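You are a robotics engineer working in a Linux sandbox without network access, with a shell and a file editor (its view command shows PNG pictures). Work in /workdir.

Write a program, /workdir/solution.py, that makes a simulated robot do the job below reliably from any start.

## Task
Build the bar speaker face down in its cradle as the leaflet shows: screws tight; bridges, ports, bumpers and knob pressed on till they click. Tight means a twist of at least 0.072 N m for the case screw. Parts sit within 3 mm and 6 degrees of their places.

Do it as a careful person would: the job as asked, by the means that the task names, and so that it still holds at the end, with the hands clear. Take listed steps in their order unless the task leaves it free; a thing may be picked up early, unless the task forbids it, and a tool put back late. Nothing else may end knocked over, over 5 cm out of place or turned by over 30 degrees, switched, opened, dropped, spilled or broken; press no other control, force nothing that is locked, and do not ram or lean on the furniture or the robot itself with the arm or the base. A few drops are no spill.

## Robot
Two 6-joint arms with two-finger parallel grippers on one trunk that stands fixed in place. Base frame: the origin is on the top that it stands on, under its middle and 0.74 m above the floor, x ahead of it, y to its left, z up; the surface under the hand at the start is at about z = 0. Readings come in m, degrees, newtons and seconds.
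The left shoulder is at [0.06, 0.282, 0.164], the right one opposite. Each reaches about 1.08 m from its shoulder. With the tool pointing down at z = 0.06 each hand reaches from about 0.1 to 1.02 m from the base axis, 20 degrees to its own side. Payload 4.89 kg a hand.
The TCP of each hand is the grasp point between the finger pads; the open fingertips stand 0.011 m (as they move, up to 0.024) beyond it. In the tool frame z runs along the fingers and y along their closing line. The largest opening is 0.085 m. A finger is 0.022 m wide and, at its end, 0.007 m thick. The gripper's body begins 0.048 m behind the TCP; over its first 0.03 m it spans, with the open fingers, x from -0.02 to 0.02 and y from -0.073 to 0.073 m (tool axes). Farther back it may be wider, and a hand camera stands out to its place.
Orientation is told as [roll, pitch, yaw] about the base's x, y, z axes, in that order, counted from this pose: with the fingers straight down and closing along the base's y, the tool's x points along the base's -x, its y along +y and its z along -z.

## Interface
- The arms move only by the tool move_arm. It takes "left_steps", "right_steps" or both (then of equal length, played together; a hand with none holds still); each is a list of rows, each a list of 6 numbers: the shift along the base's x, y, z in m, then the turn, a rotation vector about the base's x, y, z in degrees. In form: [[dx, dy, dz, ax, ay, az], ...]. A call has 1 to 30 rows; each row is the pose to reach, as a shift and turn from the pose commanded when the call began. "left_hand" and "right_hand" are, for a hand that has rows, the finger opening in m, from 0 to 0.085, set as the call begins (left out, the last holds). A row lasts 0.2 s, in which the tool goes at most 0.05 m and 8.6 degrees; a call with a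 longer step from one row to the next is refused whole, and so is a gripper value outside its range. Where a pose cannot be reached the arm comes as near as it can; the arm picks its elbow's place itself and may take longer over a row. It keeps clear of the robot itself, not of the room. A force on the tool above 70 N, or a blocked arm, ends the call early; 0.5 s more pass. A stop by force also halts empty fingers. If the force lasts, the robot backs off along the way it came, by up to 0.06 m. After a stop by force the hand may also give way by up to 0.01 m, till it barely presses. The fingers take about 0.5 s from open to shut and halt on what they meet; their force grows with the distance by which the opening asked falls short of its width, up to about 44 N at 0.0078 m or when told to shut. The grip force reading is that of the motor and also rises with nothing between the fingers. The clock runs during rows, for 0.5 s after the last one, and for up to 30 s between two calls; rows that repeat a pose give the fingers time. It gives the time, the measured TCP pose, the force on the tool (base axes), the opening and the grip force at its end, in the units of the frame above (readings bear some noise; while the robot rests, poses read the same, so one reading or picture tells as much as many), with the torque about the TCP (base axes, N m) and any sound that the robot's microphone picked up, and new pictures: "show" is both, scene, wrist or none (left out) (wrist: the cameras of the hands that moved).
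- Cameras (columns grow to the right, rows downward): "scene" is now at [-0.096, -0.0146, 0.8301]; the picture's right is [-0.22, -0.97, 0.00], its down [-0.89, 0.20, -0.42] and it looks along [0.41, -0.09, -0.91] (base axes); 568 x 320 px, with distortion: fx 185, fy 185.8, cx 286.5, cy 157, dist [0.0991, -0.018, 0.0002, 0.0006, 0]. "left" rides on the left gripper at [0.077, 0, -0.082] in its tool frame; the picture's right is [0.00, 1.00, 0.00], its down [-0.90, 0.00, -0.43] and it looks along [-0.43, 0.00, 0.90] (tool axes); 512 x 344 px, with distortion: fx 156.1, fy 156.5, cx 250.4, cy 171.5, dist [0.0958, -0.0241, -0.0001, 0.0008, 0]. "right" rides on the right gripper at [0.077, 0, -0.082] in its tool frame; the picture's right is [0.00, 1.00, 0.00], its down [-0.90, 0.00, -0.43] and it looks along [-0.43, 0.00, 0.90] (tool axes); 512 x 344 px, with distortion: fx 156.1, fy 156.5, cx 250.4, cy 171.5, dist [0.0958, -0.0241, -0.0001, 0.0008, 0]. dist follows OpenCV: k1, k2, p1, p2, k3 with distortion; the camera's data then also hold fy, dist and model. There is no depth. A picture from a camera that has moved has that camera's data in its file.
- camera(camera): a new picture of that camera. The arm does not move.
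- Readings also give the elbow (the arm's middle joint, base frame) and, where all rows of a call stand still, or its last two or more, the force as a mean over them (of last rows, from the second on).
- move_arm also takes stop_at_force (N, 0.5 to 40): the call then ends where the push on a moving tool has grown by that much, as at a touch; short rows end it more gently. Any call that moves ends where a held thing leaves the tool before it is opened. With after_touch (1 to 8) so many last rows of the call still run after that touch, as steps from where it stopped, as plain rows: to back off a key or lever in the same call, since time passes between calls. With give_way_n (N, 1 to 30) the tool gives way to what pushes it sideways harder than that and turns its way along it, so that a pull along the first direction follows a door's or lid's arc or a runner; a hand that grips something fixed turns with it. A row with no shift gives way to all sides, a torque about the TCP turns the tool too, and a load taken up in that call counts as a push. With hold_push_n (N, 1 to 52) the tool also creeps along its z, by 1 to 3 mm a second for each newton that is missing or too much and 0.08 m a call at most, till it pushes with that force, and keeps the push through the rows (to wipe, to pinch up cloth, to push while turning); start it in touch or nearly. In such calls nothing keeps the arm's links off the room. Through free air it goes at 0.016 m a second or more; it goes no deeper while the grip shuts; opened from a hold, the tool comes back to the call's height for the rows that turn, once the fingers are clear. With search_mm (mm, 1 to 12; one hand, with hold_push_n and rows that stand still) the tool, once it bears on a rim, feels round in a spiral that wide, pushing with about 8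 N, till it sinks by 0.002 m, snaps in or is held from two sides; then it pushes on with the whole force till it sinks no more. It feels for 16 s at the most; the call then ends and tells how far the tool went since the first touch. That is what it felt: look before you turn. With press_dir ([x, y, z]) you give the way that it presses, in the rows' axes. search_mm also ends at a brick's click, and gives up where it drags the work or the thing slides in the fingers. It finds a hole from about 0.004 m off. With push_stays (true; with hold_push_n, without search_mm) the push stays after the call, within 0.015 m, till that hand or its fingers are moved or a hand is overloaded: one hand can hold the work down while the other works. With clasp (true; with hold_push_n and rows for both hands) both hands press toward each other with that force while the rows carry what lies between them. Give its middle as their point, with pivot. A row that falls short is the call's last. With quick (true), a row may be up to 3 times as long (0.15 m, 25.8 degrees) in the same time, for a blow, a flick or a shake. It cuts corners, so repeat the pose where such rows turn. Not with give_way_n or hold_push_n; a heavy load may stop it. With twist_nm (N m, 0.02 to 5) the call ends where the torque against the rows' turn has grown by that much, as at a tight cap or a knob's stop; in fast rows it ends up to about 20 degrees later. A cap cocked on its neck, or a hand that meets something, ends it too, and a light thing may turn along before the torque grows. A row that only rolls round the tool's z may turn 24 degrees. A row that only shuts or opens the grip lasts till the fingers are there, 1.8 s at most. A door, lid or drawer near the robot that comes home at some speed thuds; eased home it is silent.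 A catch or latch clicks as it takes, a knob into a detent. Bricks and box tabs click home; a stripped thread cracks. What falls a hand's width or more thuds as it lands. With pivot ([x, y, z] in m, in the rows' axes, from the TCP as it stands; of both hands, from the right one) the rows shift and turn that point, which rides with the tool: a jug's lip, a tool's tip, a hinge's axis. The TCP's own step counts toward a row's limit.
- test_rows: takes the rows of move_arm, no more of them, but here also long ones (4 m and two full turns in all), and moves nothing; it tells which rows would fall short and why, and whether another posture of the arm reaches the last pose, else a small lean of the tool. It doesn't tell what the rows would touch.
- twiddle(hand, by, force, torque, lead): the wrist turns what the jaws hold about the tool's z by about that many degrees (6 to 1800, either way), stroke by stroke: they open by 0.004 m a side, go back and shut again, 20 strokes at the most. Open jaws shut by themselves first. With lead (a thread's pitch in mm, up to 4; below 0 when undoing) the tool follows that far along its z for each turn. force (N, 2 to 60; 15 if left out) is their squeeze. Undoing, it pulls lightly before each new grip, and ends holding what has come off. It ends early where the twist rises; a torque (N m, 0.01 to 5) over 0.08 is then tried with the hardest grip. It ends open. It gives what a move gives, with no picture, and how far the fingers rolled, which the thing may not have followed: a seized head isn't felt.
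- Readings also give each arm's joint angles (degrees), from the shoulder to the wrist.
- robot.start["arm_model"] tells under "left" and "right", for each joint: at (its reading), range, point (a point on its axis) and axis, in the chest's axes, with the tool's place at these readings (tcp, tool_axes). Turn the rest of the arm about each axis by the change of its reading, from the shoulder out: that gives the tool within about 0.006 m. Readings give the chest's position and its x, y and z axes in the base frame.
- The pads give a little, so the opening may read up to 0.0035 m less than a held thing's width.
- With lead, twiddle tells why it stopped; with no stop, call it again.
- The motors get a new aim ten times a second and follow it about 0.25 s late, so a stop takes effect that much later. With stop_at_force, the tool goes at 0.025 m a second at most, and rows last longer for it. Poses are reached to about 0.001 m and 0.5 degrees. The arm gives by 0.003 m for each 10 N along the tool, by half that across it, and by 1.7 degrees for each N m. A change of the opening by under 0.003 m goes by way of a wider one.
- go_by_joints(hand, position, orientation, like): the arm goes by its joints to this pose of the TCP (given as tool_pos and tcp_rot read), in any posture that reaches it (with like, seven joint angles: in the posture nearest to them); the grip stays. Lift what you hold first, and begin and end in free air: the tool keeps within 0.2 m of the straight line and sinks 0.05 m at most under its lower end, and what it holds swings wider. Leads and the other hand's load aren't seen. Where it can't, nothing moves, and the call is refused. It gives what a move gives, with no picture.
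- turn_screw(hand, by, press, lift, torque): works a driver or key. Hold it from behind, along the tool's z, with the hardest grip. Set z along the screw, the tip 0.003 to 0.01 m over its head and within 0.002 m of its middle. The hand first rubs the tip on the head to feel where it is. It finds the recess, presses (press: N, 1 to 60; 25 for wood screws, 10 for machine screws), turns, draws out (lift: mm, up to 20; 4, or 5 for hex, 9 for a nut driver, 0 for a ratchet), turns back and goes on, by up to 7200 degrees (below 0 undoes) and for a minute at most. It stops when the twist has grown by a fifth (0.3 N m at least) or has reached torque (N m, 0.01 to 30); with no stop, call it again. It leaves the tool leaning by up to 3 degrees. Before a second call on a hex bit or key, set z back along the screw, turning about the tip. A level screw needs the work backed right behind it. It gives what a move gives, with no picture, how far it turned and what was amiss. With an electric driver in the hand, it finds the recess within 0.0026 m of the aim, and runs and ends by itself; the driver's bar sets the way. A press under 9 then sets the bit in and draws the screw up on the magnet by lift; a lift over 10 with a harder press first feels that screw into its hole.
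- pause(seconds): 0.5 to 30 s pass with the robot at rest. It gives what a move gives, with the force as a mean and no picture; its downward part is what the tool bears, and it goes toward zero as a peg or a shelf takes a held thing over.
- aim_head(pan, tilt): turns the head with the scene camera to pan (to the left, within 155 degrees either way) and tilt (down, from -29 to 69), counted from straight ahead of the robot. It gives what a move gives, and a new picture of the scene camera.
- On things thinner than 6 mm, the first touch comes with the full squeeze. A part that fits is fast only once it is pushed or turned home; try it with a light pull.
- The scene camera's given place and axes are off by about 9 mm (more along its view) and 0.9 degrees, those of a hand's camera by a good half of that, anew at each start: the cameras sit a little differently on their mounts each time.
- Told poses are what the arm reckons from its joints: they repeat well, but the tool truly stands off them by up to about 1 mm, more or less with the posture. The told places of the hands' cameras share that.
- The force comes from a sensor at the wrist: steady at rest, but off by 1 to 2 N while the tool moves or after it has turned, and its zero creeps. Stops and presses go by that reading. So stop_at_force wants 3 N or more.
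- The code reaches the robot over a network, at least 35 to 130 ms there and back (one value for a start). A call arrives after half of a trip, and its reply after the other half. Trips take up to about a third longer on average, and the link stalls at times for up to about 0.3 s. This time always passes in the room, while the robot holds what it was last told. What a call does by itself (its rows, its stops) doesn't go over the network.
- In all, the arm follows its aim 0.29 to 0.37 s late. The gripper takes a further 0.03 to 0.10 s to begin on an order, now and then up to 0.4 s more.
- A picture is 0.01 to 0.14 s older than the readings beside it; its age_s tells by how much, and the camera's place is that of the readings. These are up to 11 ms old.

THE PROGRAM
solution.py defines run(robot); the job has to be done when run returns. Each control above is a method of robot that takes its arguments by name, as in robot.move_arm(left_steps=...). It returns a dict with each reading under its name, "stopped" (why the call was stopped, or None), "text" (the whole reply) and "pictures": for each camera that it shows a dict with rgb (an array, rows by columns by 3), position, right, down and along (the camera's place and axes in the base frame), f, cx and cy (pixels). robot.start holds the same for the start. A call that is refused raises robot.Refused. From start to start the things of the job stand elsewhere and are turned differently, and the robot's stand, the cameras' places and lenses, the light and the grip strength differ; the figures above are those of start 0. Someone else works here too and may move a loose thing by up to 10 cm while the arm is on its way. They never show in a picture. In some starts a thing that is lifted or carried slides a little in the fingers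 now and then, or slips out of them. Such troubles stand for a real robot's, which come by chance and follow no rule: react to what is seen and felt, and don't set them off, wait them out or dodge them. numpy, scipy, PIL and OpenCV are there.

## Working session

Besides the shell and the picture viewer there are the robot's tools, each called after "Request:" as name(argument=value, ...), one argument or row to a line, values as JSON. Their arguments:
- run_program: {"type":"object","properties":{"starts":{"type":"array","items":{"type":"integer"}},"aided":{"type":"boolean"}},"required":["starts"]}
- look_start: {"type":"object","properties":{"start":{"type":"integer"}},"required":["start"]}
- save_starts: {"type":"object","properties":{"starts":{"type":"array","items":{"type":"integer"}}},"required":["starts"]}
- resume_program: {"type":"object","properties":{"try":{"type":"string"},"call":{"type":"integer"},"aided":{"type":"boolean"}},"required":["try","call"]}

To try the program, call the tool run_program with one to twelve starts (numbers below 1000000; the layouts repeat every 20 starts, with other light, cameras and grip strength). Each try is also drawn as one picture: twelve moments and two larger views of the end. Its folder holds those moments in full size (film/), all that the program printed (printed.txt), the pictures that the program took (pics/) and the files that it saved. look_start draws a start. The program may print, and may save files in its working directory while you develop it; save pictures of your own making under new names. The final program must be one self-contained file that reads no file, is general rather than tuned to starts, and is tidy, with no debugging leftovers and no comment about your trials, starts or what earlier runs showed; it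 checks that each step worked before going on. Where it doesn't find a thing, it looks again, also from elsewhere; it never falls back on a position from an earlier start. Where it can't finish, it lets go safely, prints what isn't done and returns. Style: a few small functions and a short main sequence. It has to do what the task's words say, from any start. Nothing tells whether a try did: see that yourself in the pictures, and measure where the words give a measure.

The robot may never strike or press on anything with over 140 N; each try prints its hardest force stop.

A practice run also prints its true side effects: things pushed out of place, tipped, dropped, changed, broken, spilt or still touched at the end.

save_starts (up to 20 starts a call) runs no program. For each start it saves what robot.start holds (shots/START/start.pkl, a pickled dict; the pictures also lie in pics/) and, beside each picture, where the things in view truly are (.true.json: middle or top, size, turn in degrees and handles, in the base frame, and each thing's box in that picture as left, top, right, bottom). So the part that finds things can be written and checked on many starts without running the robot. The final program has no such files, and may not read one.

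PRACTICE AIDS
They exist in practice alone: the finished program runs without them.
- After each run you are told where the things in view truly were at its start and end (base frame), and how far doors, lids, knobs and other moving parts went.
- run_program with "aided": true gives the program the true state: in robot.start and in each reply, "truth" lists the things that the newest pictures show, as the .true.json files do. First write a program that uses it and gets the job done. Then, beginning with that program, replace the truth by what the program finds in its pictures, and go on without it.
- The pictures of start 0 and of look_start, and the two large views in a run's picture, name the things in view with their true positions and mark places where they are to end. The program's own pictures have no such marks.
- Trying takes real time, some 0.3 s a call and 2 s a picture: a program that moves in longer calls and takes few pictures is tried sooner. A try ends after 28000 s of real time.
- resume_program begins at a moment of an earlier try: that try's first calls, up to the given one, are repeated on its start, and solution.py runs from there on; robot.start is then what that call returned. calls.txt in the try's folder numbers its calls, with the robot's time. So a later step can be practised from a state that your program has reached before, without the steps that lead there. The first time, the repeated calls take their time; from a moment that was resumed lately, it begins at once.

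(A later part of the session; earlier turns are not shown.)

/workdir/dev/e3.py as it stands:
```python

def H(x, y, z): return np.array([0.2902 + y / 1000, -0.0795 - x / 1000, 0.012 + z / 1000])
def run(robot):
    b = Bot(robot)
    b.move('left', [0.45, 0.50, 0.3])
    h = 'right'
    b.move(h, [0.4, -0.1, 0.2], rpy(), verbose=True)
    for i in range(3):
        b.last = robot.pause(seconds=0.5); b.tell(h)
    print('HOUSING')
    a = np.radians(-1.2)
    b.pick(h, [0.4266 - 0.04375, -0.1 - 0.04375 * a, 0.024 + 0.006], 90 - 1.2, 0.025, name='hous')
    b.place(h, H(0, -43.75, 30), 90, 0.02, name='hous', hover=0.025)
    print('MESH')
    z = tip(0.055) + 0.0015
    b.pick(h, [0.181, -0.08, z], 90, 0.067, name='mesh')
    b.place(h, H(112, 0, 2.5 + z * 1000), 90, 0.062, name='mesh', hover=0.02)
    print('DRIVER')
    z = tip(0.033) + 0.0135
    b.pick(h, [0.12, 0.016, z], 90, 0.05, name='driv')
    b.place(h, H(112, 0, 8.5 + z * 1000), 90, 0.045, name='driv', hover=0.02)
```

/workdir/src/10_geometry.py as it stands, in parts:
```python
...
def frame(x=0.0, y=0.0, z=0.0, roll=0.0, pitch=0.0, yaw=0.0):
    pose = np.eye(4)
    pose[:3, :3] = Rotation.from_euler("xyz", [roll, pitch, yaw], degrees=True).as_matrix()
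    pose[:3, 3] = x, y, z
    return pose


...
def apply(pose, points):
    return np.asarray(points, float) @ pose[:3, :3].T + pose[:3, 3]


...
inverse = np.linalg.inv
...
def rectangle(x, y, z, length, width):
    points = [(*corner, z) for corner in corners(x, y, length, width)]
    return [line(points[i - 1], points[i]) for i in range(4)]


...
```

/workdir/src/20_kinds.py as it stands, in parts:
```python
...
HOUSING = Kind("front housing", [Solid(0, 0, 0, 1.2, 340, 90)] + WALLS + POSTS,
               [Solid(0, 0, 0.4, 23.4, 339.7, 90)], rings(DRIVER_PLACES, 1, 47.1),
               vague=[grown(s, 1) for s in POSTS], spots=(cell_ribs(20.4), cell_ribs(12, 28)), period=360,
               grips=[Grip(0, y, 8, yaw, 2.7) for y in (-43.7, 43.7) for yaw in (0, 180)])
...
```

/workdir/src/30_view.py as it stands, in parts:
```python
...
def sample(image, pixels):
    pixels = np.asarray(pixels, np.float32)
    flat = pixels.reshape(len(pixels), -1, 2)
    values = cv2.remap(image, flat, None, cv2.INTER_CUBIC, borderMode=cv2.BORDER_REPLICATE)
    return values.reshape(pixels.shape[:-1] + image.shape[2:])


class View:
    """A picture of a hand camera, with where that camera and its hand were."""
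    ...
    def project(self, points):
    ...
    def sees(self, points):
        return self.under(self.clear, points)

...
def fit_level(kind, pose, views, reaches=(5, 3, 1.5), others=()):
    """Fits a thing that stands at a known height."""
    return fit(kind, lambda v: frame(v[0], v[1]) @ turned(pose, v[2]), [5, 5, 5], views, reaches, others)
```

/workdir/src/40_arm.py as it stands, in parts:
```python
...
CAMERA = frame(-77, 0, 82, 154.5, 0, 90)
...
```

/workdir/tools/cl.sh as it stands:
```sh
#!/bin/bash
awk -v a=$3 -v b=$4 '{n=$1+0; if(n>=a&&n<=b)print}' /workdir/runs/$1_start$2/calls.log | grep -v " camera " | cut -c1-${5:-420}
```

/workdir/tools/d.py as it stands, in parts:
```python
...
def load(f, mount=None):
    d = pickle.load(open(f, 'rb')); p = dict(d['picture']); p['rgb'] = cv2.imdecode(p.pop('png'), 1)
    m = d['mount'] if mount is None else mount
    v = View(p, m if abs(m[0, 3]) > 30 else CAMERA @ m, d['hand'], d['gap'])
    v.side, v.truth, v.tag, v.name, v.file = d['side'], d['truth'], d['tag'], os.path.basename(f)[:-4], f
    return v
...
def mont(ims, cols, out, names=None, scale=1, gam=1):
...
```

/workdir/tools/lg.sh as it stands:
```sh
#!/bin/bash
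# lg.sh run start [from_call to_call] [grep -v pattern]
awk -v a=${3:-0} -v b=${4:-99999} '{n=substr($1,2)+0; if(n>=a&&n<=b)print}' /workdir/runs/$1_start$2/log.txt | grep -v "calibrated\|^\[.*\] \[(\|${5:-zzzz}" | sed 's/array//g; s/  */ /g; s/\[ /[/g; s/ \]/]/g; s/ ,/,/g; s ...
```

```bash
cd /workdir; tools/lg.sh 012 0 130 290 "seen\|gripped\|press [0-9]\|placed" | head -70; echo;  tools/lg.sh 012 6 120 200 "gripped\|press [0-9]\|placed" | head -30
```

```text
[130 180s] press [-0.12 -0.05 0.4] [-1.3 1.3 8.5] 0
[133 184s] ===== mesh disc 0
[139 203s] hold mesh disc [37.32 235.08] right cost 4.4 [0. -0. 80.68]
[147 211s] in hand ([-0.02 0.13 -0.61 1.98 0.01] 0.82 34)
[150 215s] at seat 54.4 ([-0.16 0.11 0.9 -0.5 -0.] 0.94 32)
[150 215s] host [-1.19 1.55 0.11] 0.94 47 [289.57 -78.66] [-0.1 0.1 89.5]
[152 220s] touch True [0.22 0.59 0.9] [0. 0.5 0.5] 0
[154 222s] press [0.32 0.79 0.8] [-1. -1.5 7.9] 0
[157 225s] ===== driver 0
[159 228s] hold driver [120.39 15.64] right cost 24.8 [0. -18. 60.04]
[167 230s] TROUBLE the driver is not where it was
[168 232s] ===== driver 1
[170 234s] hold driver [211.56 205.39] right cost 4.3 [0. -0. 64.24]
[177 239s] TROUBLE the driver is not where it was
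[178 240s] ===== driver 2
[178 240s] survey for driver right
[187 245s] TROUBLE the right arm stopped: stopped in row 7 (right hand): the arm was blocked (upper arm on something outside); the commanded pose is now the measured one
[188 246s] ===== bridge 0
[190 248s] TROUBLE the right arm stopped: stopped in row 4 (right hand): the force on the tool passed its limit at 79 N (the readings are from after the stop); the commanded pose is now the measured one
[191 250s] ===== bridge 1
[193 251s] TROUBLE the right arm stopped: stopped in row 4 (right hand): the force on the tool passed its limit at 103 N (the readings are from after the stop); the commanded pose is now the measured one
[194 252s] ===== bridge 2
[200 266s] hold bridge [583.94 211.11] left cost 3.9 [0. -0. -16.52]
[208 274s] in hand ([0.39 0.27 -0.35 0.36 0.27] 0.78 59)
[211 278s] at seat 16.0 ([0.19 0.28 -0.77 -0.34 0.27] 0.72 61)
[211 278s] host [0.36 -0.05 -1.14] 0.2 25 [289.93 -78.71] [-0.1 -0.1 -89.9]
[213 284s] touch False [0.37 0.38 -7.2] [0.1 -0.7 0.1] 0
[215 285s] press [-0.03 0.48 -20.8] [-0.6 -0.5 0.1] 0
[221 293s] top [-0.44 0.08 -5.1] [-0.5 0.4 0.] 0
[228 303s] top [0.26 -0.12 -5.1] [-0.1 -0.2 0.5] 0
[231 306s] ===== mesh disc 0
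[233 309s] hold mesh disc [182.14 -80.28] left cost 3.6 [0. -0. -43.66]
[241 318s] in hand ([0.06 0.26 0.08 -0.17 0.] 1.0 33)
[244 322s] at seat 55.2 ([-0.17 0.16 -0.51 2.06 0.02] 0.79 33)
[244 322s] host [-0.35 4.67 1.85] 0.17 51 [289.58 -74.04] [0.1 -0.4 -91.4]
[246 325s] touch True [-0.61 -0.8 21.9] [-0.4 -0.1 1.] 0
[248 327s] press [-0.31 -1.2 21.7] [-1.5 1.7 9.1] 0
[249 344s] search [-0.41 1.4 21.6] [-3. -1.7 8.1] 0
[252 347s] ===== driver 0
[252 347s] survey for driver left
[285 377s] hold driver [211.6 205.67] left cost 1.8 [0. -0. -29.77]

[120 167s] ===== mesh disc 0
[122 171s] hold mesh disc [542.72 130.06] left cost 26.2 [0. -18. -62.14]
[123 171s] seen mesh disc [0.07 -0.08 0.] sup 0.60 48
[125 172s] seen mesh disc [0.41 -0.51 -0.01] sup 0.81 48
[130 179s] in hand ([0.04 0.22 -0.9 1.8 0.01] 0.89 36)
[136 190s] set aside [328.73 227.56 -0.2]
[138 192s] hold mesh disc [328.73 227.56] left cost 2.2 [0. -0. -14.87]
[139 192s] seen mesh disc [0.04 -0.18 -0.01] sup 0.90 48
[141 194s] seen mesh disc [0.1 -0.09 -0.02] sup 1.00 48
[146 201s] in hand ([-0.56 0.22 0.26 -0.16 -0.] 1.0 34)
[149 205s] at seat 55.1 ([-1.29 0.35 0.07 3.47 -0.01] 0.82 33)
[149 205s] host [-0.38 -0.6 -0.48] 0.78 46 [238.67 -130.51] [-0.1 -0.3 -90.]
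[151 210s] touch True [0.24 0.15 1.2] [0. 0.5 0.3] 0
[153 211s] press [0.44 -0.05 0.8] [-1.8 2.7 8.4] 0
[156 219s] ===== driver 0
[158 223s] hold driver [414.34 196.78] left cost 2.9 [0. -0. -20.77]
[159 223s] seen driver [0.37 1.71 0.] sup 0.20 96
[165 227s] TROUBLE the driver is not where it was
[166 229s] ===== driver 1
[168 231s] hold driver [209.9 127.86] left cost 2.2 [0. -0. -41.09]
[169 231s] seen driver [-1.32 3.3 -0.] sup 0.19 96
[175 236s] TROUBLE the driver is not where it was
[176 238s] ===== driver 2
[178 240s] hold driver [413.36 197.13] left cost 2.8 [0. -0. -16.77]
[179 240s] seen driver [-0.89 2.4 0.] sup 0.20 96
[185 245s] TROUBLE the driver is not where it was
[186 247s] ===== bridge 0
[186 247s] TROUBLE the bridge is out of reach
[187 248s] ===== bridge 1
[187 248s] TROUBLE the bridge is out of reach
```

```bash
cd /workdir; tools/cl.sh 012 0 151 159 200; tools/cl.sh 012 6 153 158 200; cd tools; cat > t11.py <<'EOF'
from d import *
ims=[];N=[]
for r,n in (('012_start0',150),('012_start0',153),('012_start0',157),('012_start6',149),('012_start6',152),('012_start6',156)):
    v=load('/workdir/runs/%s/v%04d.pkl'%(r,n))
    ims.append(v.rgb[130:280,175:325]); N.append(n)
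mont(ims,3,'a',N,3,0.5)
EOF
python t11.py
```

```text
151 217.1 r  touch<install {'steps': 6, 'stop_at_force': 4} [0.2898,0.0329,0.0523]|[-0.1,0.0,90.0]|F[-0.1,0.0,-0.6]|M[0.01,-0.01,0.02]|gap0.0544|G43.3
152 219.7 r  touch<install {'steps': 13, 'stop_at_force': 4} [0.2897,0.0338,0.0371]|[-0.1,0.0,90.0]|F[0.0,0.5,0.5]|M[-0.05,0.02,-0.03]|gap0.0544|G43.0|stopped in row 10 (right hand): TOUCH
154 221.5 r  press<install {'steps': 4, 'hold_push_n': 10, 'press_dir': [0, 0, -1]} [0.2898,0.034,0.037]|[0.0,-0.4,90.2]|F[-1.0,-1.5,7.9]|mean force: [-1.06,-1.29,8.54]|M[-0.1,0.1,-0.06]|gap0.0544|G41
155 223.3 r  grip<let_go {'steps': 2, 'hand': 0.059} [0.2897,0.0339,0.0367]|[0.0,-0.4,90.2]|F[0.3,-0.2,-1.1]|mean force: [0.07,0.12,-0.51]|M[0.0,0.06,-0.01]|gap0.0584|G0.0
156 224.7 r  let_go<install {'steps': 3} [0.2894,0.0334,0.0784]|[0.0,-0.4,90.2]|F[0.1,0.5,-2.3]|M[-0.05,-0.01,-0.02]|gap0.0584|G0.1
158 224.7 r test_rows can_follow<travel {'steps': 11} every row is in reach
159 227.6 r  travel<approach {'steps': 9, 'hand': 0.085} [0.1098,-0.0025,0.1263]|[0.0,-16.4,60.5]|F[3.3,1.8,1.6]|mean force: [2.51,1.3,2.38]|M[-1.02,0.58,0.29]|gap0.0689|G0.1
153 211.2 l  press<install {'steps': 4, 'hold_push_n': 10, 'press_dir': [0, 0, -1]} [0.2409,-0.0186,0.0368]|[0.0,0.1,-90.4]|F[-1.8,2.7,8.4]|mean force: [-1.75,2.64,8.73]|M[-0.07,-0.05,-0.01]|gap0.0551
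154 217.6 l  grip<let_go {'steps': 2, 'hand': 0.059} [0.2409,-0.0186,0.0367]|[-0.1,0.1,-90.4]|F[-0.4,0.2,-0.1]|mean force: [0.07,0.41,-0.08]|M[0.0,0.0,-0.01]|gap0.0585|G0.1
155 219.0 l  let_go<install {'steps': 3} [0.2402,-0.0184,0.0786]|[0.0,0.2,-90.4]|F[-0.9,0.3,-1.7]|M[-0.02,-0.15,-0.06]|gap0.0585|G0.1
157 219.0 l test_rows can_follow<travel {'steps': 15} every row is in reach
158 222.7 l  travel<approach {'steps': 13, 'hand': 0.085} [0.415,0.1971,0.1266]|[0.1,-2.5,-21.6]|F[-3.5,-0.3,2.7]|mean force: [-3.95,0.56,2.75]|M[-0.26,-0.98,-0.53]|gap0.066|G0.0
```

View /workdir/v/a.png

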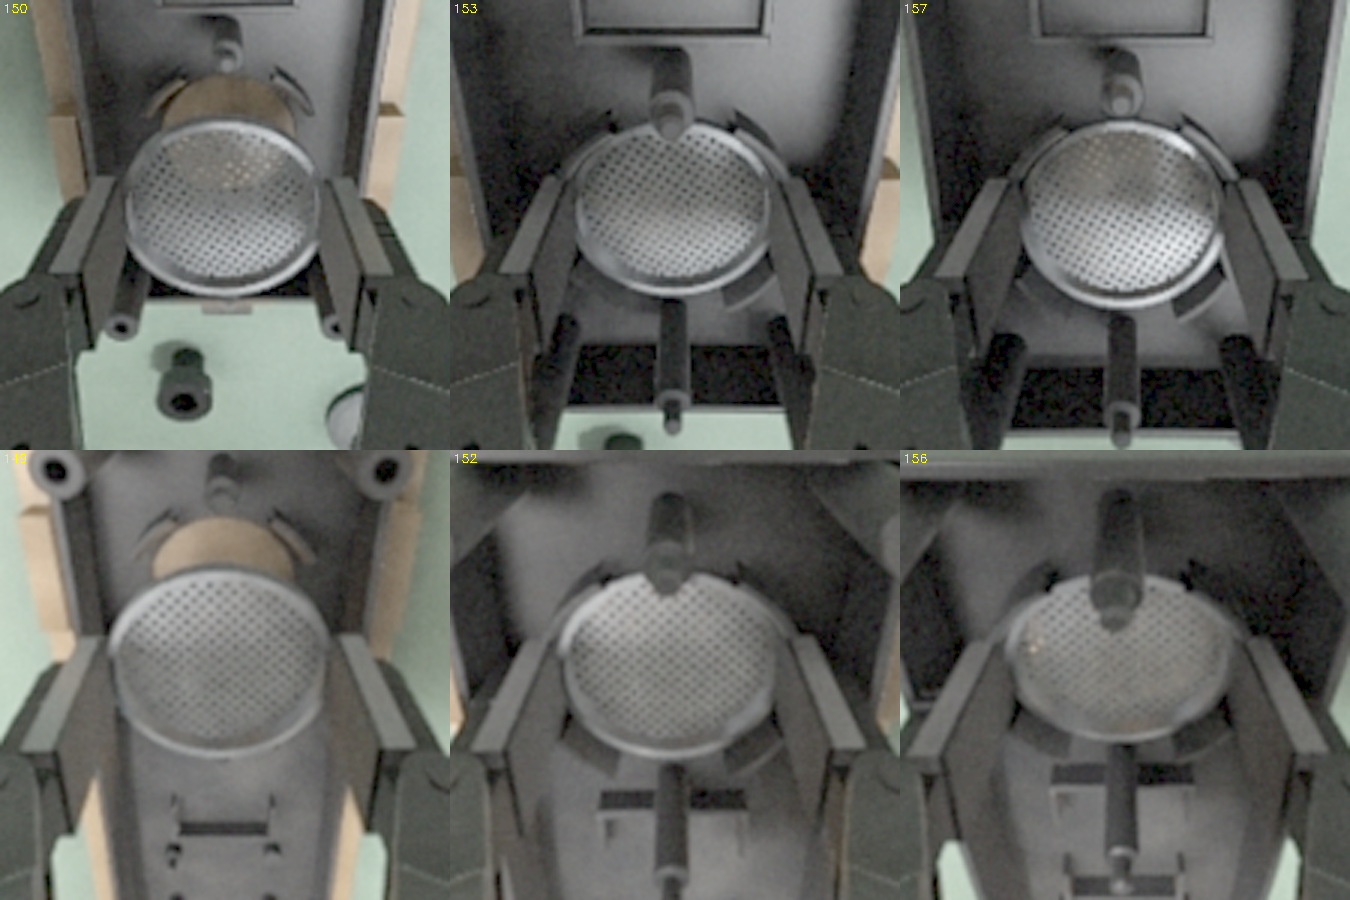

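```bash
cd /workdir; grep -n "mesh" dev/e4.py dev/e3.py | head; grep -n "def place" -A22 dev/base.py; cd tools; cat > t11.py <<'EOF'
from d import *
ims=[];N=[]
fs=sorted(glob.glob('/workdir/runs/004_start0/*.pkl'))
H=frame(426.6,-100,0,yaw=-91.2)
cand=[]
cal = pickle.load(open('/workdir/dev/cal10.pkl', 'rb'))
for f in fs:
    p=pickle.load(open(f,'rb'))
    if not isinstance(p,dict) or p.get('cam') not in ('left','right'): continue
    u,_,w=np.linalg.svd(np.array([p["right"],p["down"],p["along"]]).T); T=frame(*np.array(p['position'])*1000); T[:3,:3]=u@w
    v=View(p,CAMERA@cal[0,p['cam']][0],T@inverse(CAMERA),85); v.name=os.path.basename(f)
    for x in (-112,112):
        c=apply(H,(x,0,10))
        if v.sees(c[None])[0]: cand.append((np.linalg.norm(v.eye-c)+np.linalg.norm((v.eye-c)[:2]),x,v))
cand.sort(key=lambda c:c[0])
for _,x,v in cand[:4]:
    h=fit_level(HOUSING,H,[v]).pose
    g=np.arange(-46,46,1/7.); P=np.stack(np.meshgrid(g+x,-g,[13.0]),-1)[:,:,0]
    im=sample(v.rgb,v.project(apply(h,P))); im=255*np.clip(im/np.percentile(im,70),0,1)**0.7
    for y in (27.5,33): 
        for s in (-1,1): cv2.rectangle(im,(int((46-11)*7),int((46-s*y)*7)),(int((46+11)*7),int((46-s*(y+8))*7)),(255,0,0) if y<30 else (0,255,0),1)
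    ims.append(im); N.append('%s %s'%(v.name,apply(inverse(h),v.eye)-(x,0,0)))
mont(ims,2,'a',N)
EOF
python t11.py
```

```text
dev/e4.py:13:    for nm, p, z, w in [('bar driver', (0.12, 0.016), 0.0365, 0.036), ('mesh', (0.181, -0.08), 0.0225, 0.055)]:
dev/e3.py:16:    b.pick(h, [0.181, -0.08, z], 90, 0.067, name='mesh')
dev/e3.py:17:    b.place(h, H(112, 0, 2.5 + z * 1000), 90, 0.062, name='mesh', hover=0.02)
69:    def place(s, h, p, yaw, open_, high=0.13, name=None, force=5, hover=0.015, then=None):
70-        R = rpy(0, 0, yaw)
71-        s.move(h, [p[0], p[1], high], R)
72-        s.move(h, [p[0], p[1], p[2] + hover], R, step=0.02, extra=1, verbose=True)
73-        s.exact(h, [p[0], p[1], p[2] + hover], R, 1, True)
74-        if name: s.snap(h, name + '_c')
75-        s.move(h, [p[0], p[1], p[2] - 0.004], R, step=0.002, stop_at_force=force, verbose=True)
76-        if then: then()
77-        s.move(h, grip=open_, extra=2, verbose=True)
78-        s.move(h, s.cmd[h][0] + [0, 0, high - p[2]], step=0.02, extra=1, verbose=True)
79-        s.cmd[h] = s.pose(h)
80-        if name:
81-            s.snap(h, name + '_d')
82-            print('TRUTH', [(t['name'], t['centre'], t['yaw'], t['tilt'], t['foot_top_z']) for t in s.truth if name[:4] in t['name']])
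83-
84-def tip(gap):
85-    return float(np.interp(gap, [0, 0.02, 0.04, 0.055, 0.07, 0.085], [0.024, 0.0238, 0.0222, 0.0197, 0.016, 0.011]))
86-
87-import builtins
88-def print(*a):
89-    with open('log.txt', 'a') as f: builtins.print(*a, file=f)
90-def H(x, y, z): return np.array([0.2897 + y / 1000, -0.0797 - x / 1000, 0.012 + z / 1000])
```

View /workdir/v/a.png

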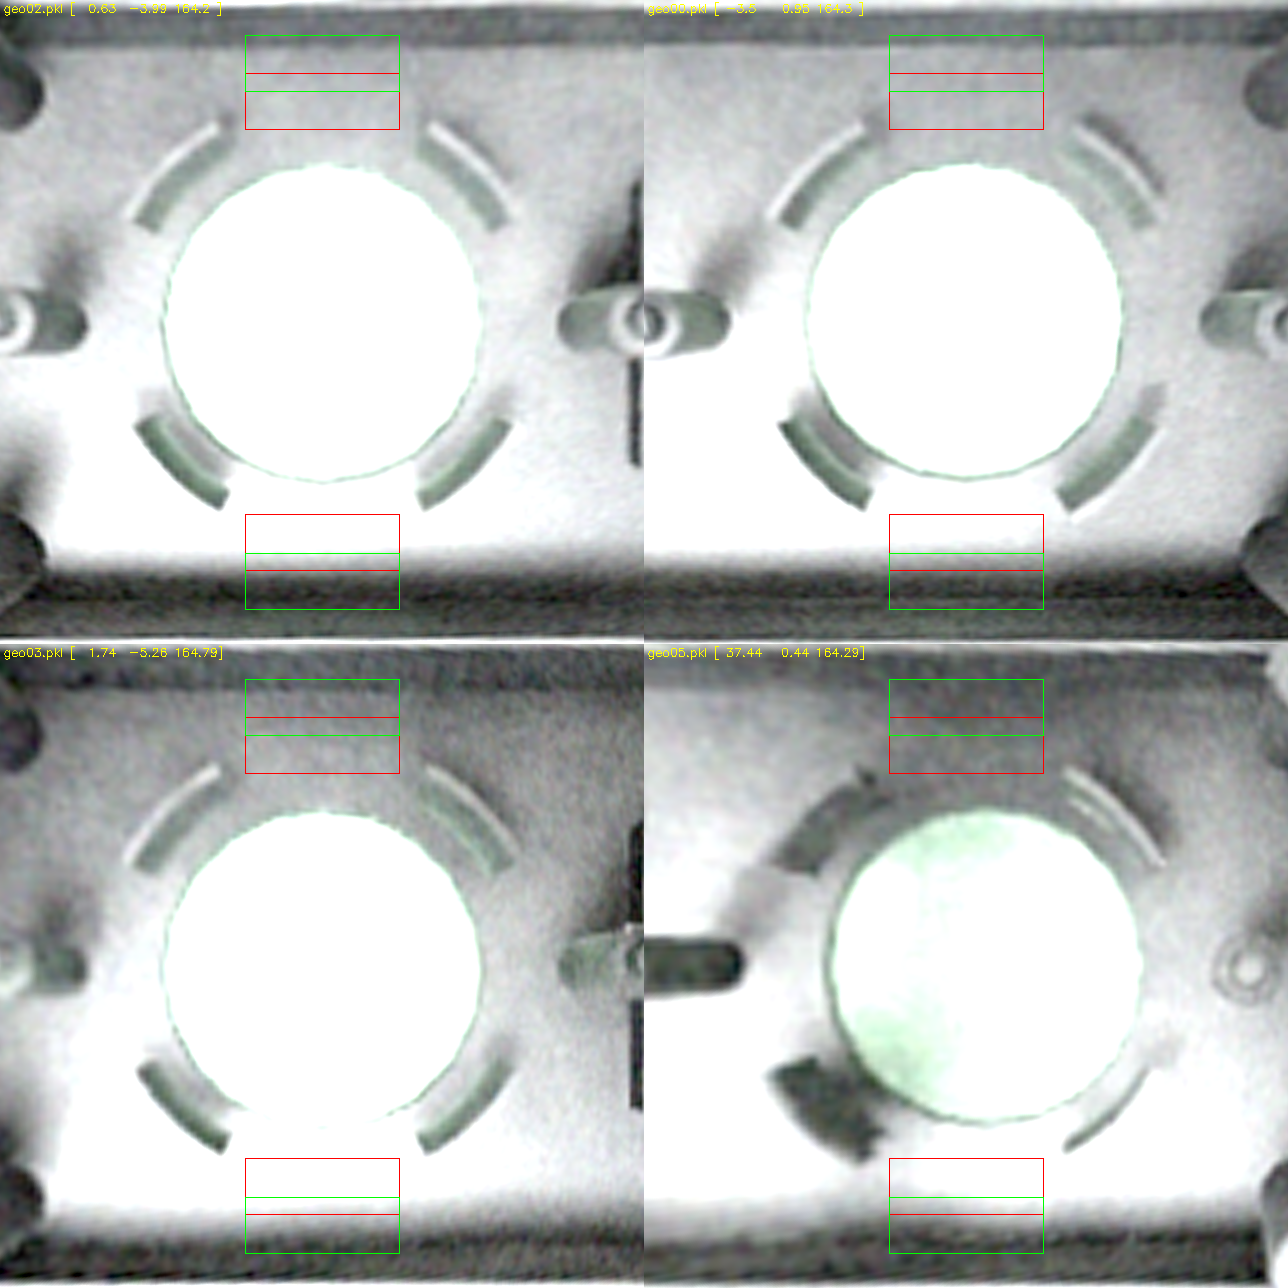

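```bash
cd /workdir && ls && wc -l src/* dev/* && cat build.sh && cat src/10_geometry.py src/20_kinds.py
```

```text
build.sh
dev
pics
runs
shots
solution.py
src
start0
tools
v
   168 src/10_geometry.py
   118 src/20_kinds.py
   180 src/30_view.py
   171 src/35_find.py
   136 src/40_arm.py
    56 src/50_bench.py
   128 src/60_worker.py
   140 src/70_handling.py
    90 dev/base.py
     1 dev/cal0.pkl
    45 dev/cal10.pkl
    58 dev/cal8.pkl
    22 dev/e1.py
    91 dev/e10.py
    46 dev/e2.py
    21 dev/e3.py
    25 dev/e4.py
    28 dev/e5.py
    66 dev/e6.py
    74 dev/e7.py
    56 dev/e8.py
    69 dev/e9.py
    40 dev/hook.py
     1 dev/x0.pkl
  1830 total
#!/bin/bash
# build.sh dev/eX.py : development build;  build.sh : final build
cd /workdir
if [ -n "$1" ]; then cat src/[1-9]*.py dev/hook.py $1 > solution.py; else cat src/[1-9]*.py | grep -v '^ *log(' > solution.py; fi
python -c "import solution"; wc -l solution.py
"""Builds the bar speaker in its cradle, in the order of the leaflet.

Lengths are in mm, angles in degrees, and poses are 4 x 4 matrices in the base frame.
"""
import itertools
import re
from collections import namedtuple
from dataclasses import dataclass, field
from functools import cached_property

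import cv2
import numpy as np
from scipy.ndimage import gaussian_filter1d
from scipy.spatial.transform import Rotation

cv2.setNumThreads(1)


class Trouble(Exception):
    """A step did not work out."""


# ---------------------------------------------------------------- geometry

def frame(x=0.0, y=0.0, z=0.0, roll=0.0, pitch=0.0, yaw=0.0):
    pose = np.eye(4)
    pose[:3, :3] = Rotation.from_euler("xyz", [roll, pitch, yaw], degrees=True).as_matrix()
    pose[:3, 3] = x, y, z
    return pose


def angles(pose):
    """Roll, pitch and yaw."""
    return np.degrees([np.arctan2(pose[2, 1], pose[2, 2]), -np.arcsin(np.clip(pose[2, 0], -1, 1)),
                       np.arctan2(pose[1, 0], pose[0, 0])])


def tilt(pose):
    return np.degrees(np.arccos(np.clip(pose[2, 2], -1, 1)))


def wrap(angle, period=360):
    return (angle + period / 2) % period - period / 2


def raised(pose, height):
    return frame(z=height) @ pose


def at_height(pose, z):
    return raised(pose, z - pose[2, 3])


def turned(pose, yaw):
    """Turned about the upright through its origin."""
    return frame(*pose[:3, 3], yaw=yaw) @ frame(*-pose[:3, 3]) @ pose


def apply(pose, points):
    return np.asarray(points, float) @ pose[:3, :3].T + pose[:3, 3]


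def apart(a, b):
    """Level distance between two poses."""
    return np.linalg.norm(a[:2, 3] - b[:2, 3])


def unit(vectors):
    return vectors / (np.linalg.norm(vectors, axis=-1, keepdims=True) + 1e-12)


inverse = np.linalg.inv

# An upright box, or a cylinder of diameter `length` where there is no width.
Solid = namedtuple("Solid", "x y bottom top length width", defaults=[None])


def grown(s, by):
    return Solid(s.x, s.y, s.bottom - by, s.top + by, s.length + 2 * by, s.width and s.width + 2 * by)


def distance(solids, points):
    """Roughly how far the points are from the nearest solid; below zero inside it."""
    nearest = np.full(points.shape[:-1], np.inf)
    for s in solids:
        x, y, z = points[..., 0] - s.x, points[..., 1] - s.y, points[..., 2]
        if s.width is None:
            side = np.hypot(x, y) - s.length / 2
        else:
            side = np.maximum(abs(x) - s.length / 2, abs(y) - s.width / 2)
        nearest = np.minimum(nearest, np.maximum(side, np.maximum(s.bottom - z, z - s.top)))
    return nearest


def pierced(solids, points, eye, behind=False):
    """Whether a solid lies on the way from each point to the eye, or also behind the point."""
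    rays = eye - points + 1e-9
    hit = np.zeros(len(points), bool)
    for s in solids:
        origins = points - (s.x, s.y, (s.bottom + s.top) / 2)
        half = np.array([s.length, s.width or s.length, s.top - s.bottom]) / 2
        low, high = (-half - origins) / rays, (half - origins) / rays
        enter, leave = np.minimum(low, high).max(1), np.maximum(low, high).min(1)
        if s.width is None:
            square = np.sum(rays[:, :2] ** 2, 1)
            middle = -np.sum(origins[:, :2] * rays[:, :2], 1) / square
            chord = np.sqrt(np.maximum(middle ** 2 - (np.sum(origins[:, :2] ** 2, 1) - half[0] ** 2) / square, 0))
            enter, leave = np.maximum(enter, middle - chord), np.minimum(leave, middle + chord)
        hit |= (leave > enter) & (enter < 1) & (behind | (leave > 0))
    return hit


# Edges are rows of a point and its tangent.

def line(a, b):
    a, b = np.array(a, float), np.array(b, float)
    count = int(2 * np.sqrt(np.linalg.norm(b - a))) + 1
    return np.c_[a + (np.arange(count)[:, None] + 0.5) / count * (b - a), np.tile(unit(b - a), (count, 1))]


def ring(x, y, z, diameter):
    a = np.linspace(0, 2 * np.pi, int(np.clip(diameter, 10, 24)) * 2, endpoint=False)
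    return np.c_[x + diameter / 2 * np.cos(a), y + diameter / 2 * np.sin(a), z + 0 * a, -np.sin(a), np.cos(a), 0 * a]


def corners(x, y, length, width):
    return [(x + i * length / 2, y + j * width / 2) for i, j in ((-1, -1), (1, -1), (1, 1), (-1, 1))]


def rectangle(x, y, z, length, width):
    points = [(*corner, z) for corner in corners(x, y, length, width)]
    return [line(points[i - 1], points[i]) for i in range(4)]


def edges_of(s, eye):
    """The edges of a solid, for a cylinder with the two sides that bound it as the eye sees it."""
    if s.width is None:
        centre = np.array([s.x, s.y])
        toward = eye[:2] - centre
        spread = np.arccos(min(1, s.length / 2 / (np.linalg.norm(toward) + 1e-9)))
        feet = [centre + s.length / 2 * np.array([np.cos(a), np.sin(a)])
                for a in np.arctan2(toward[1], toward[0]) + np.array([-spread, spread])]
        level = [ring(s.x, s.y, z, s.length) for z in (s.bottom, s.top)]
    else:
        feet = corners(s.x, s.y, s.length, s.width)
        level = rectangle(s.x, s.y, s.bottom, s.length, s.width) + rectangle(s.x, s.y, s.top, s.length, s.width)
    return level + [line((*foot, s.bottom), (*foot, s.top)) for foot in feet]


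def skeleton(solids):
    """Points along the edges of the solids."""
    return np.vstack([edge[:, :3] for s in solids for edge in edges_of(s, np.array([1e4, 0, 0]))])


def normals(edges, eye):
    """Across the edges and across the line of sight."""
    return unit(np.cross(edges[:, 3:], eye - edges[:, :3]))


def silhouette(solids, eye):
    """Points on the outline that the eye sees, and their outward normals."""
    edges = np.vstack([edge for s in solids for edge in edges_of(s, eye)])
    edges = edges[abs(np.sum(edges[:, 3:] * unit(eye - edges[:, :3]), 1)) < 0.95]
    points, across = edges[:, :3], normals(edges, eye)
    inner, outer = (pierced(solids, points + side * 0.1 * across, eye, behind=True) for side in (-1, 1))
    return points[inner != outer], (across * np.where(inner, 1, -1)[:, None])[inner != outer]


# ---------------------------------------------------------------- the things
# Each has its origin under its middle and stands as it is built in.

MAT, GREEN, ORANGE, BLUE, WOOD, DARK, GREY, HIDDEN = range(8)

# Where the fingertips go, the hand's yaw and the width between the pads.
Grip = namedtuple("Grip", "x y tip yaw width")


@dataclass(eq=False)
class Kind:
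    name: str
    body: list
    outline: list = ()      # solids whose silhouette shows well
    marks: list = ()        # other edges that show well
    vague: list = ()        # solids around whatever spoils those edges
    spots: tuple = ()       # points that differ in colour from a second set; on a green thing they are greener
    colours: tuple = (GREY,)
    shade: float = 0.3      # how much brightness counts against hue at its edges
    period: int = 0         # the turn after which it looks the same; 0 if it is round
    grips: list = ()

    @cached_property
    def points(self):
        return skeleton(self.body)


@dataclass(eq=False)
class Thing:
    kind: Kind
    pose: np.ndarray


def gap_to(things, points):
    """How far each of the points is from the nearest of the things."""
    gaps = [distance(t.kind.body, apply(inverse(t.pose), points)) for t in things]
    return np.min(gaps, 0) if gaps else np.full(np.shape(points)[:-1], np.inf)


def rings(places, z, diameter):
    return [ring(x, y, z, diameter) for x, y in places]


def dots(edges):
    return np.vstack(edges)[:, :3]


def cell_ribs(*rows):
    return dots([line((a, side * y, 6.5), (b, side * y, 6.5))
                 for a, b in ((-51, -47), (-13, -6)) for y in rows for side in (-1, 1)])


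DRIVER_PLACES = [(-112, 0), (112, 0)]
SCREW_PLACES = corners(0, 0, 320.8, 70.4)
PORT_PLACES = [(-78, 25), (78, 25)]
BUMPER_PLACES = [(-123, 0), (123, 0)]
KNOB_PLACE = (48, -12)

CRADLE_PLATE = Solid(0, 0, 0, 11.3, 379, 124)
CRADLE_FITTINGS = [Solid(x, y, 11, 35, 44, 15) for x, y in corners(0, 0, 240, 106)] + [
    s for side in (-1, 1) for s in (Solid(178 * side, 0, 11, 35, 15, 44), Solid(202 * side, 0, 0, 9, 26, 28))]
CRADLE = Kind("cradle", [CRADLE_PLATE] + CRADLE_FITTINGS, [CRADLE_PLATE], vague=CRADLE_FITTINGS, period=180)

LEAFLET = Kind("leaflet", [Solid(0, 0.15 * z, z, z + 22, 420, 193 - 0.72 * z) for z in range(0, 264, 22)],
               marks=[line((-210, -96.5, 1), (210, -96.5, 1))] + [line((x, -96, 0), (x, 39, 265)) for x in (-210, 210)],
               period=360)

POSTS = [Solid(x, y, 0, 43, 11) for x, y in SCREW_PLACES] + [Solid(x, 0, 0, 39, 8) for x in (-152, -72, 72, 152)]
WALLS = [s for side in (-1, 1) for s in (Solid(0, 43.7 * side, 0, 23.4, 340, 2.6), Solid(168.7 * side, 0, 0, 23.4, 2.6, 90))]
HOUSING = Kind("front housing", [Solid(0, 0, 0, 1.2, 340, 90)] + WALLS + POSTS,
               [Solid(0, 0, 0.4, 23.4, 339.7, 90)], rings(DRIVER_PLACES, 1, 47.1),
               vague=[grown(s, 1) for s in POSTS], spots=(cell_ribs(20.4), cell_ribs(12, 28)), period=360,
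               grips=[Grip(0, y, 8, yaw, 2.7) for y in (-43.7, 43.7) for yaw in (0, 180)])

SHELL_BOX, HUMP = Solid(0, 0, 0.4, 22.3, 339.8, 89.7), Solid(-16, 0, 22, 38, 57, 40)
SHELL = Kind("rear shell", [SHELL_BOX, HUMP], [SHELL_BOX],
             rings(PORT_PLACES, 22.1, 18.8) + rings([KNOB_PLACE], 22.1, 10.2) + rings(SCREW_PLACES, 22.1, 5.1),
             vague=[HUMP], spots=(dots(rings(PORT_PLACES, 22, 10)), dots(rings(PORT_PLACES, 22, 30))), period=360,
             grips=[Grip(-5, 0, 24.5, yaw, 40) for yaw in (0, 180)])

MESH = Kind("mesh disc", [Solid(0, 0, 0, 6, 55)], marks=[ring(0, 0, 6, 55.4)], grips=[Grip(0, 0, 1.5, 0, 55)])

DRIVER = Kind("driver", [Solid(0, 0, 0, 6, 55), Solid(0, 0, 6, 22, 36), Solid(0, 0, 22, 24, 33.9)],
              marks=[ring(0, 0, 24, 33.9), ring(0, 0, 6, 55)],
              spots=(dots([ring(0, 0, 18.5, 36.5)]), dots([ring(0, 0, 24, 20)])), grips=[Grip(0, 0, 14, 0, 36)])

BRIDGE = Kind("bridge", [Solid(0, 0, 0, 8, 94, 16)], marks=rectangle(0, 0, 8, 94, 16.1) + rings([(-40, 0), (40, 0)], 8, 5),
              period=180, grips=[Grip(0, 0, 2, 0, 16)])

BOARD_FITTINGS = [Solid(-11, 6, 1, 17.6, 18, 20), Solid(10, -12, 1, 14, 14, 14), Solid(10, -12, 14, 48, 6)]
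BOARD = Kind("sound board", [Solid(0, 0, 0, 1.6, 48, 58)] + BOARD_FITTINGS,
             marks=rectangle(0, 0, 1.6, 48, 58) + [ring(10, -12, 48, 6)], vague=[grown(s, 1.5) for s in BOARD_FITTINGS[:2]],
             spots=(dots([ring(10, -12, 14, 11)]), dots([ring(-11, 6, 17.6, 10)])), colours=(GREEN,), period=360,
             grips=[Grip(-13, 6, 6, yaw, 20) for yaw in (0, 180)])

CELL = Kind("cell pack", [Solid(0, 0, 0, 19, 65, 37)], [Solid(0, 0, 5, 15.4, 63.4, 36)],
            vague=[Solid(x, y, 0, 19, 8) for x, y in corners(0, 0, 63, 36)], colours=(BLUE,), period=180,
            grips=[Grip(0, 0, 5, 0, 37)])

SCREW = Kind("screw", [Solid(0, 0, 0, 16, 4), Solid(0, 0, 16, 20, 8.6)], marks=[ring(0, 0, 19.8, 8.2)], shade=0.1,
             grips=[Grip(0, 0, 9, 0, 9)])

BUMPER_BODY = [Solid(0, 0, 0, 6, 18.4), Solid(0, 0, 6, 11, 19.2), Solid(0, 0, 11, 12, 17)]
BUMPER = Kind("bumper", BUMPER_BODY, BUMPER_BODY, colours=(ORANGE,), grips=[Grip(0, 0, 3, 0, 20)])

PORT_BODY = [Solid(0, 0, 0, 14, 17), Solid(0, 0, 14, 22, 26.3)]
PORT = Kind("port", PORT_BODY, PORT_BODY, [ring(0, 0, 22, 13.8)], colours=(DARK, GREY),
            spots=(dots([ring(0, 0, 22, 9)]), dots([ring(0, 0, 22, 20)])), grips=[Grip(0, 0, 15.5, 0, 27)])

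KNOB = Kind("knob", [Solid(0, 0, 0, 14, 26), Solid(0, 0, 14, 15, 24.2)], marks=[ring(0, 0, 14.8, 24.2)],
            grips=[Grip(0, 0, 4, 0, 26)])

MAST = Kind("mast", [Solid(0, 0, 0, 500, 90), Solid(0, 0, 100, 250, 170, 90)])
SHOULDER = Kind("shoulder", [Solid(0, 0, 0, 230, 150), Solid(110, 0, 100, 250, 220, 125), Solid(135, 0, 250, 500, 130, 250)])

SMALL_PARTS = [MESH, DRIVER, BRIDGE, BOARD, CELL, BUMPER, PORT, KNOB]
```

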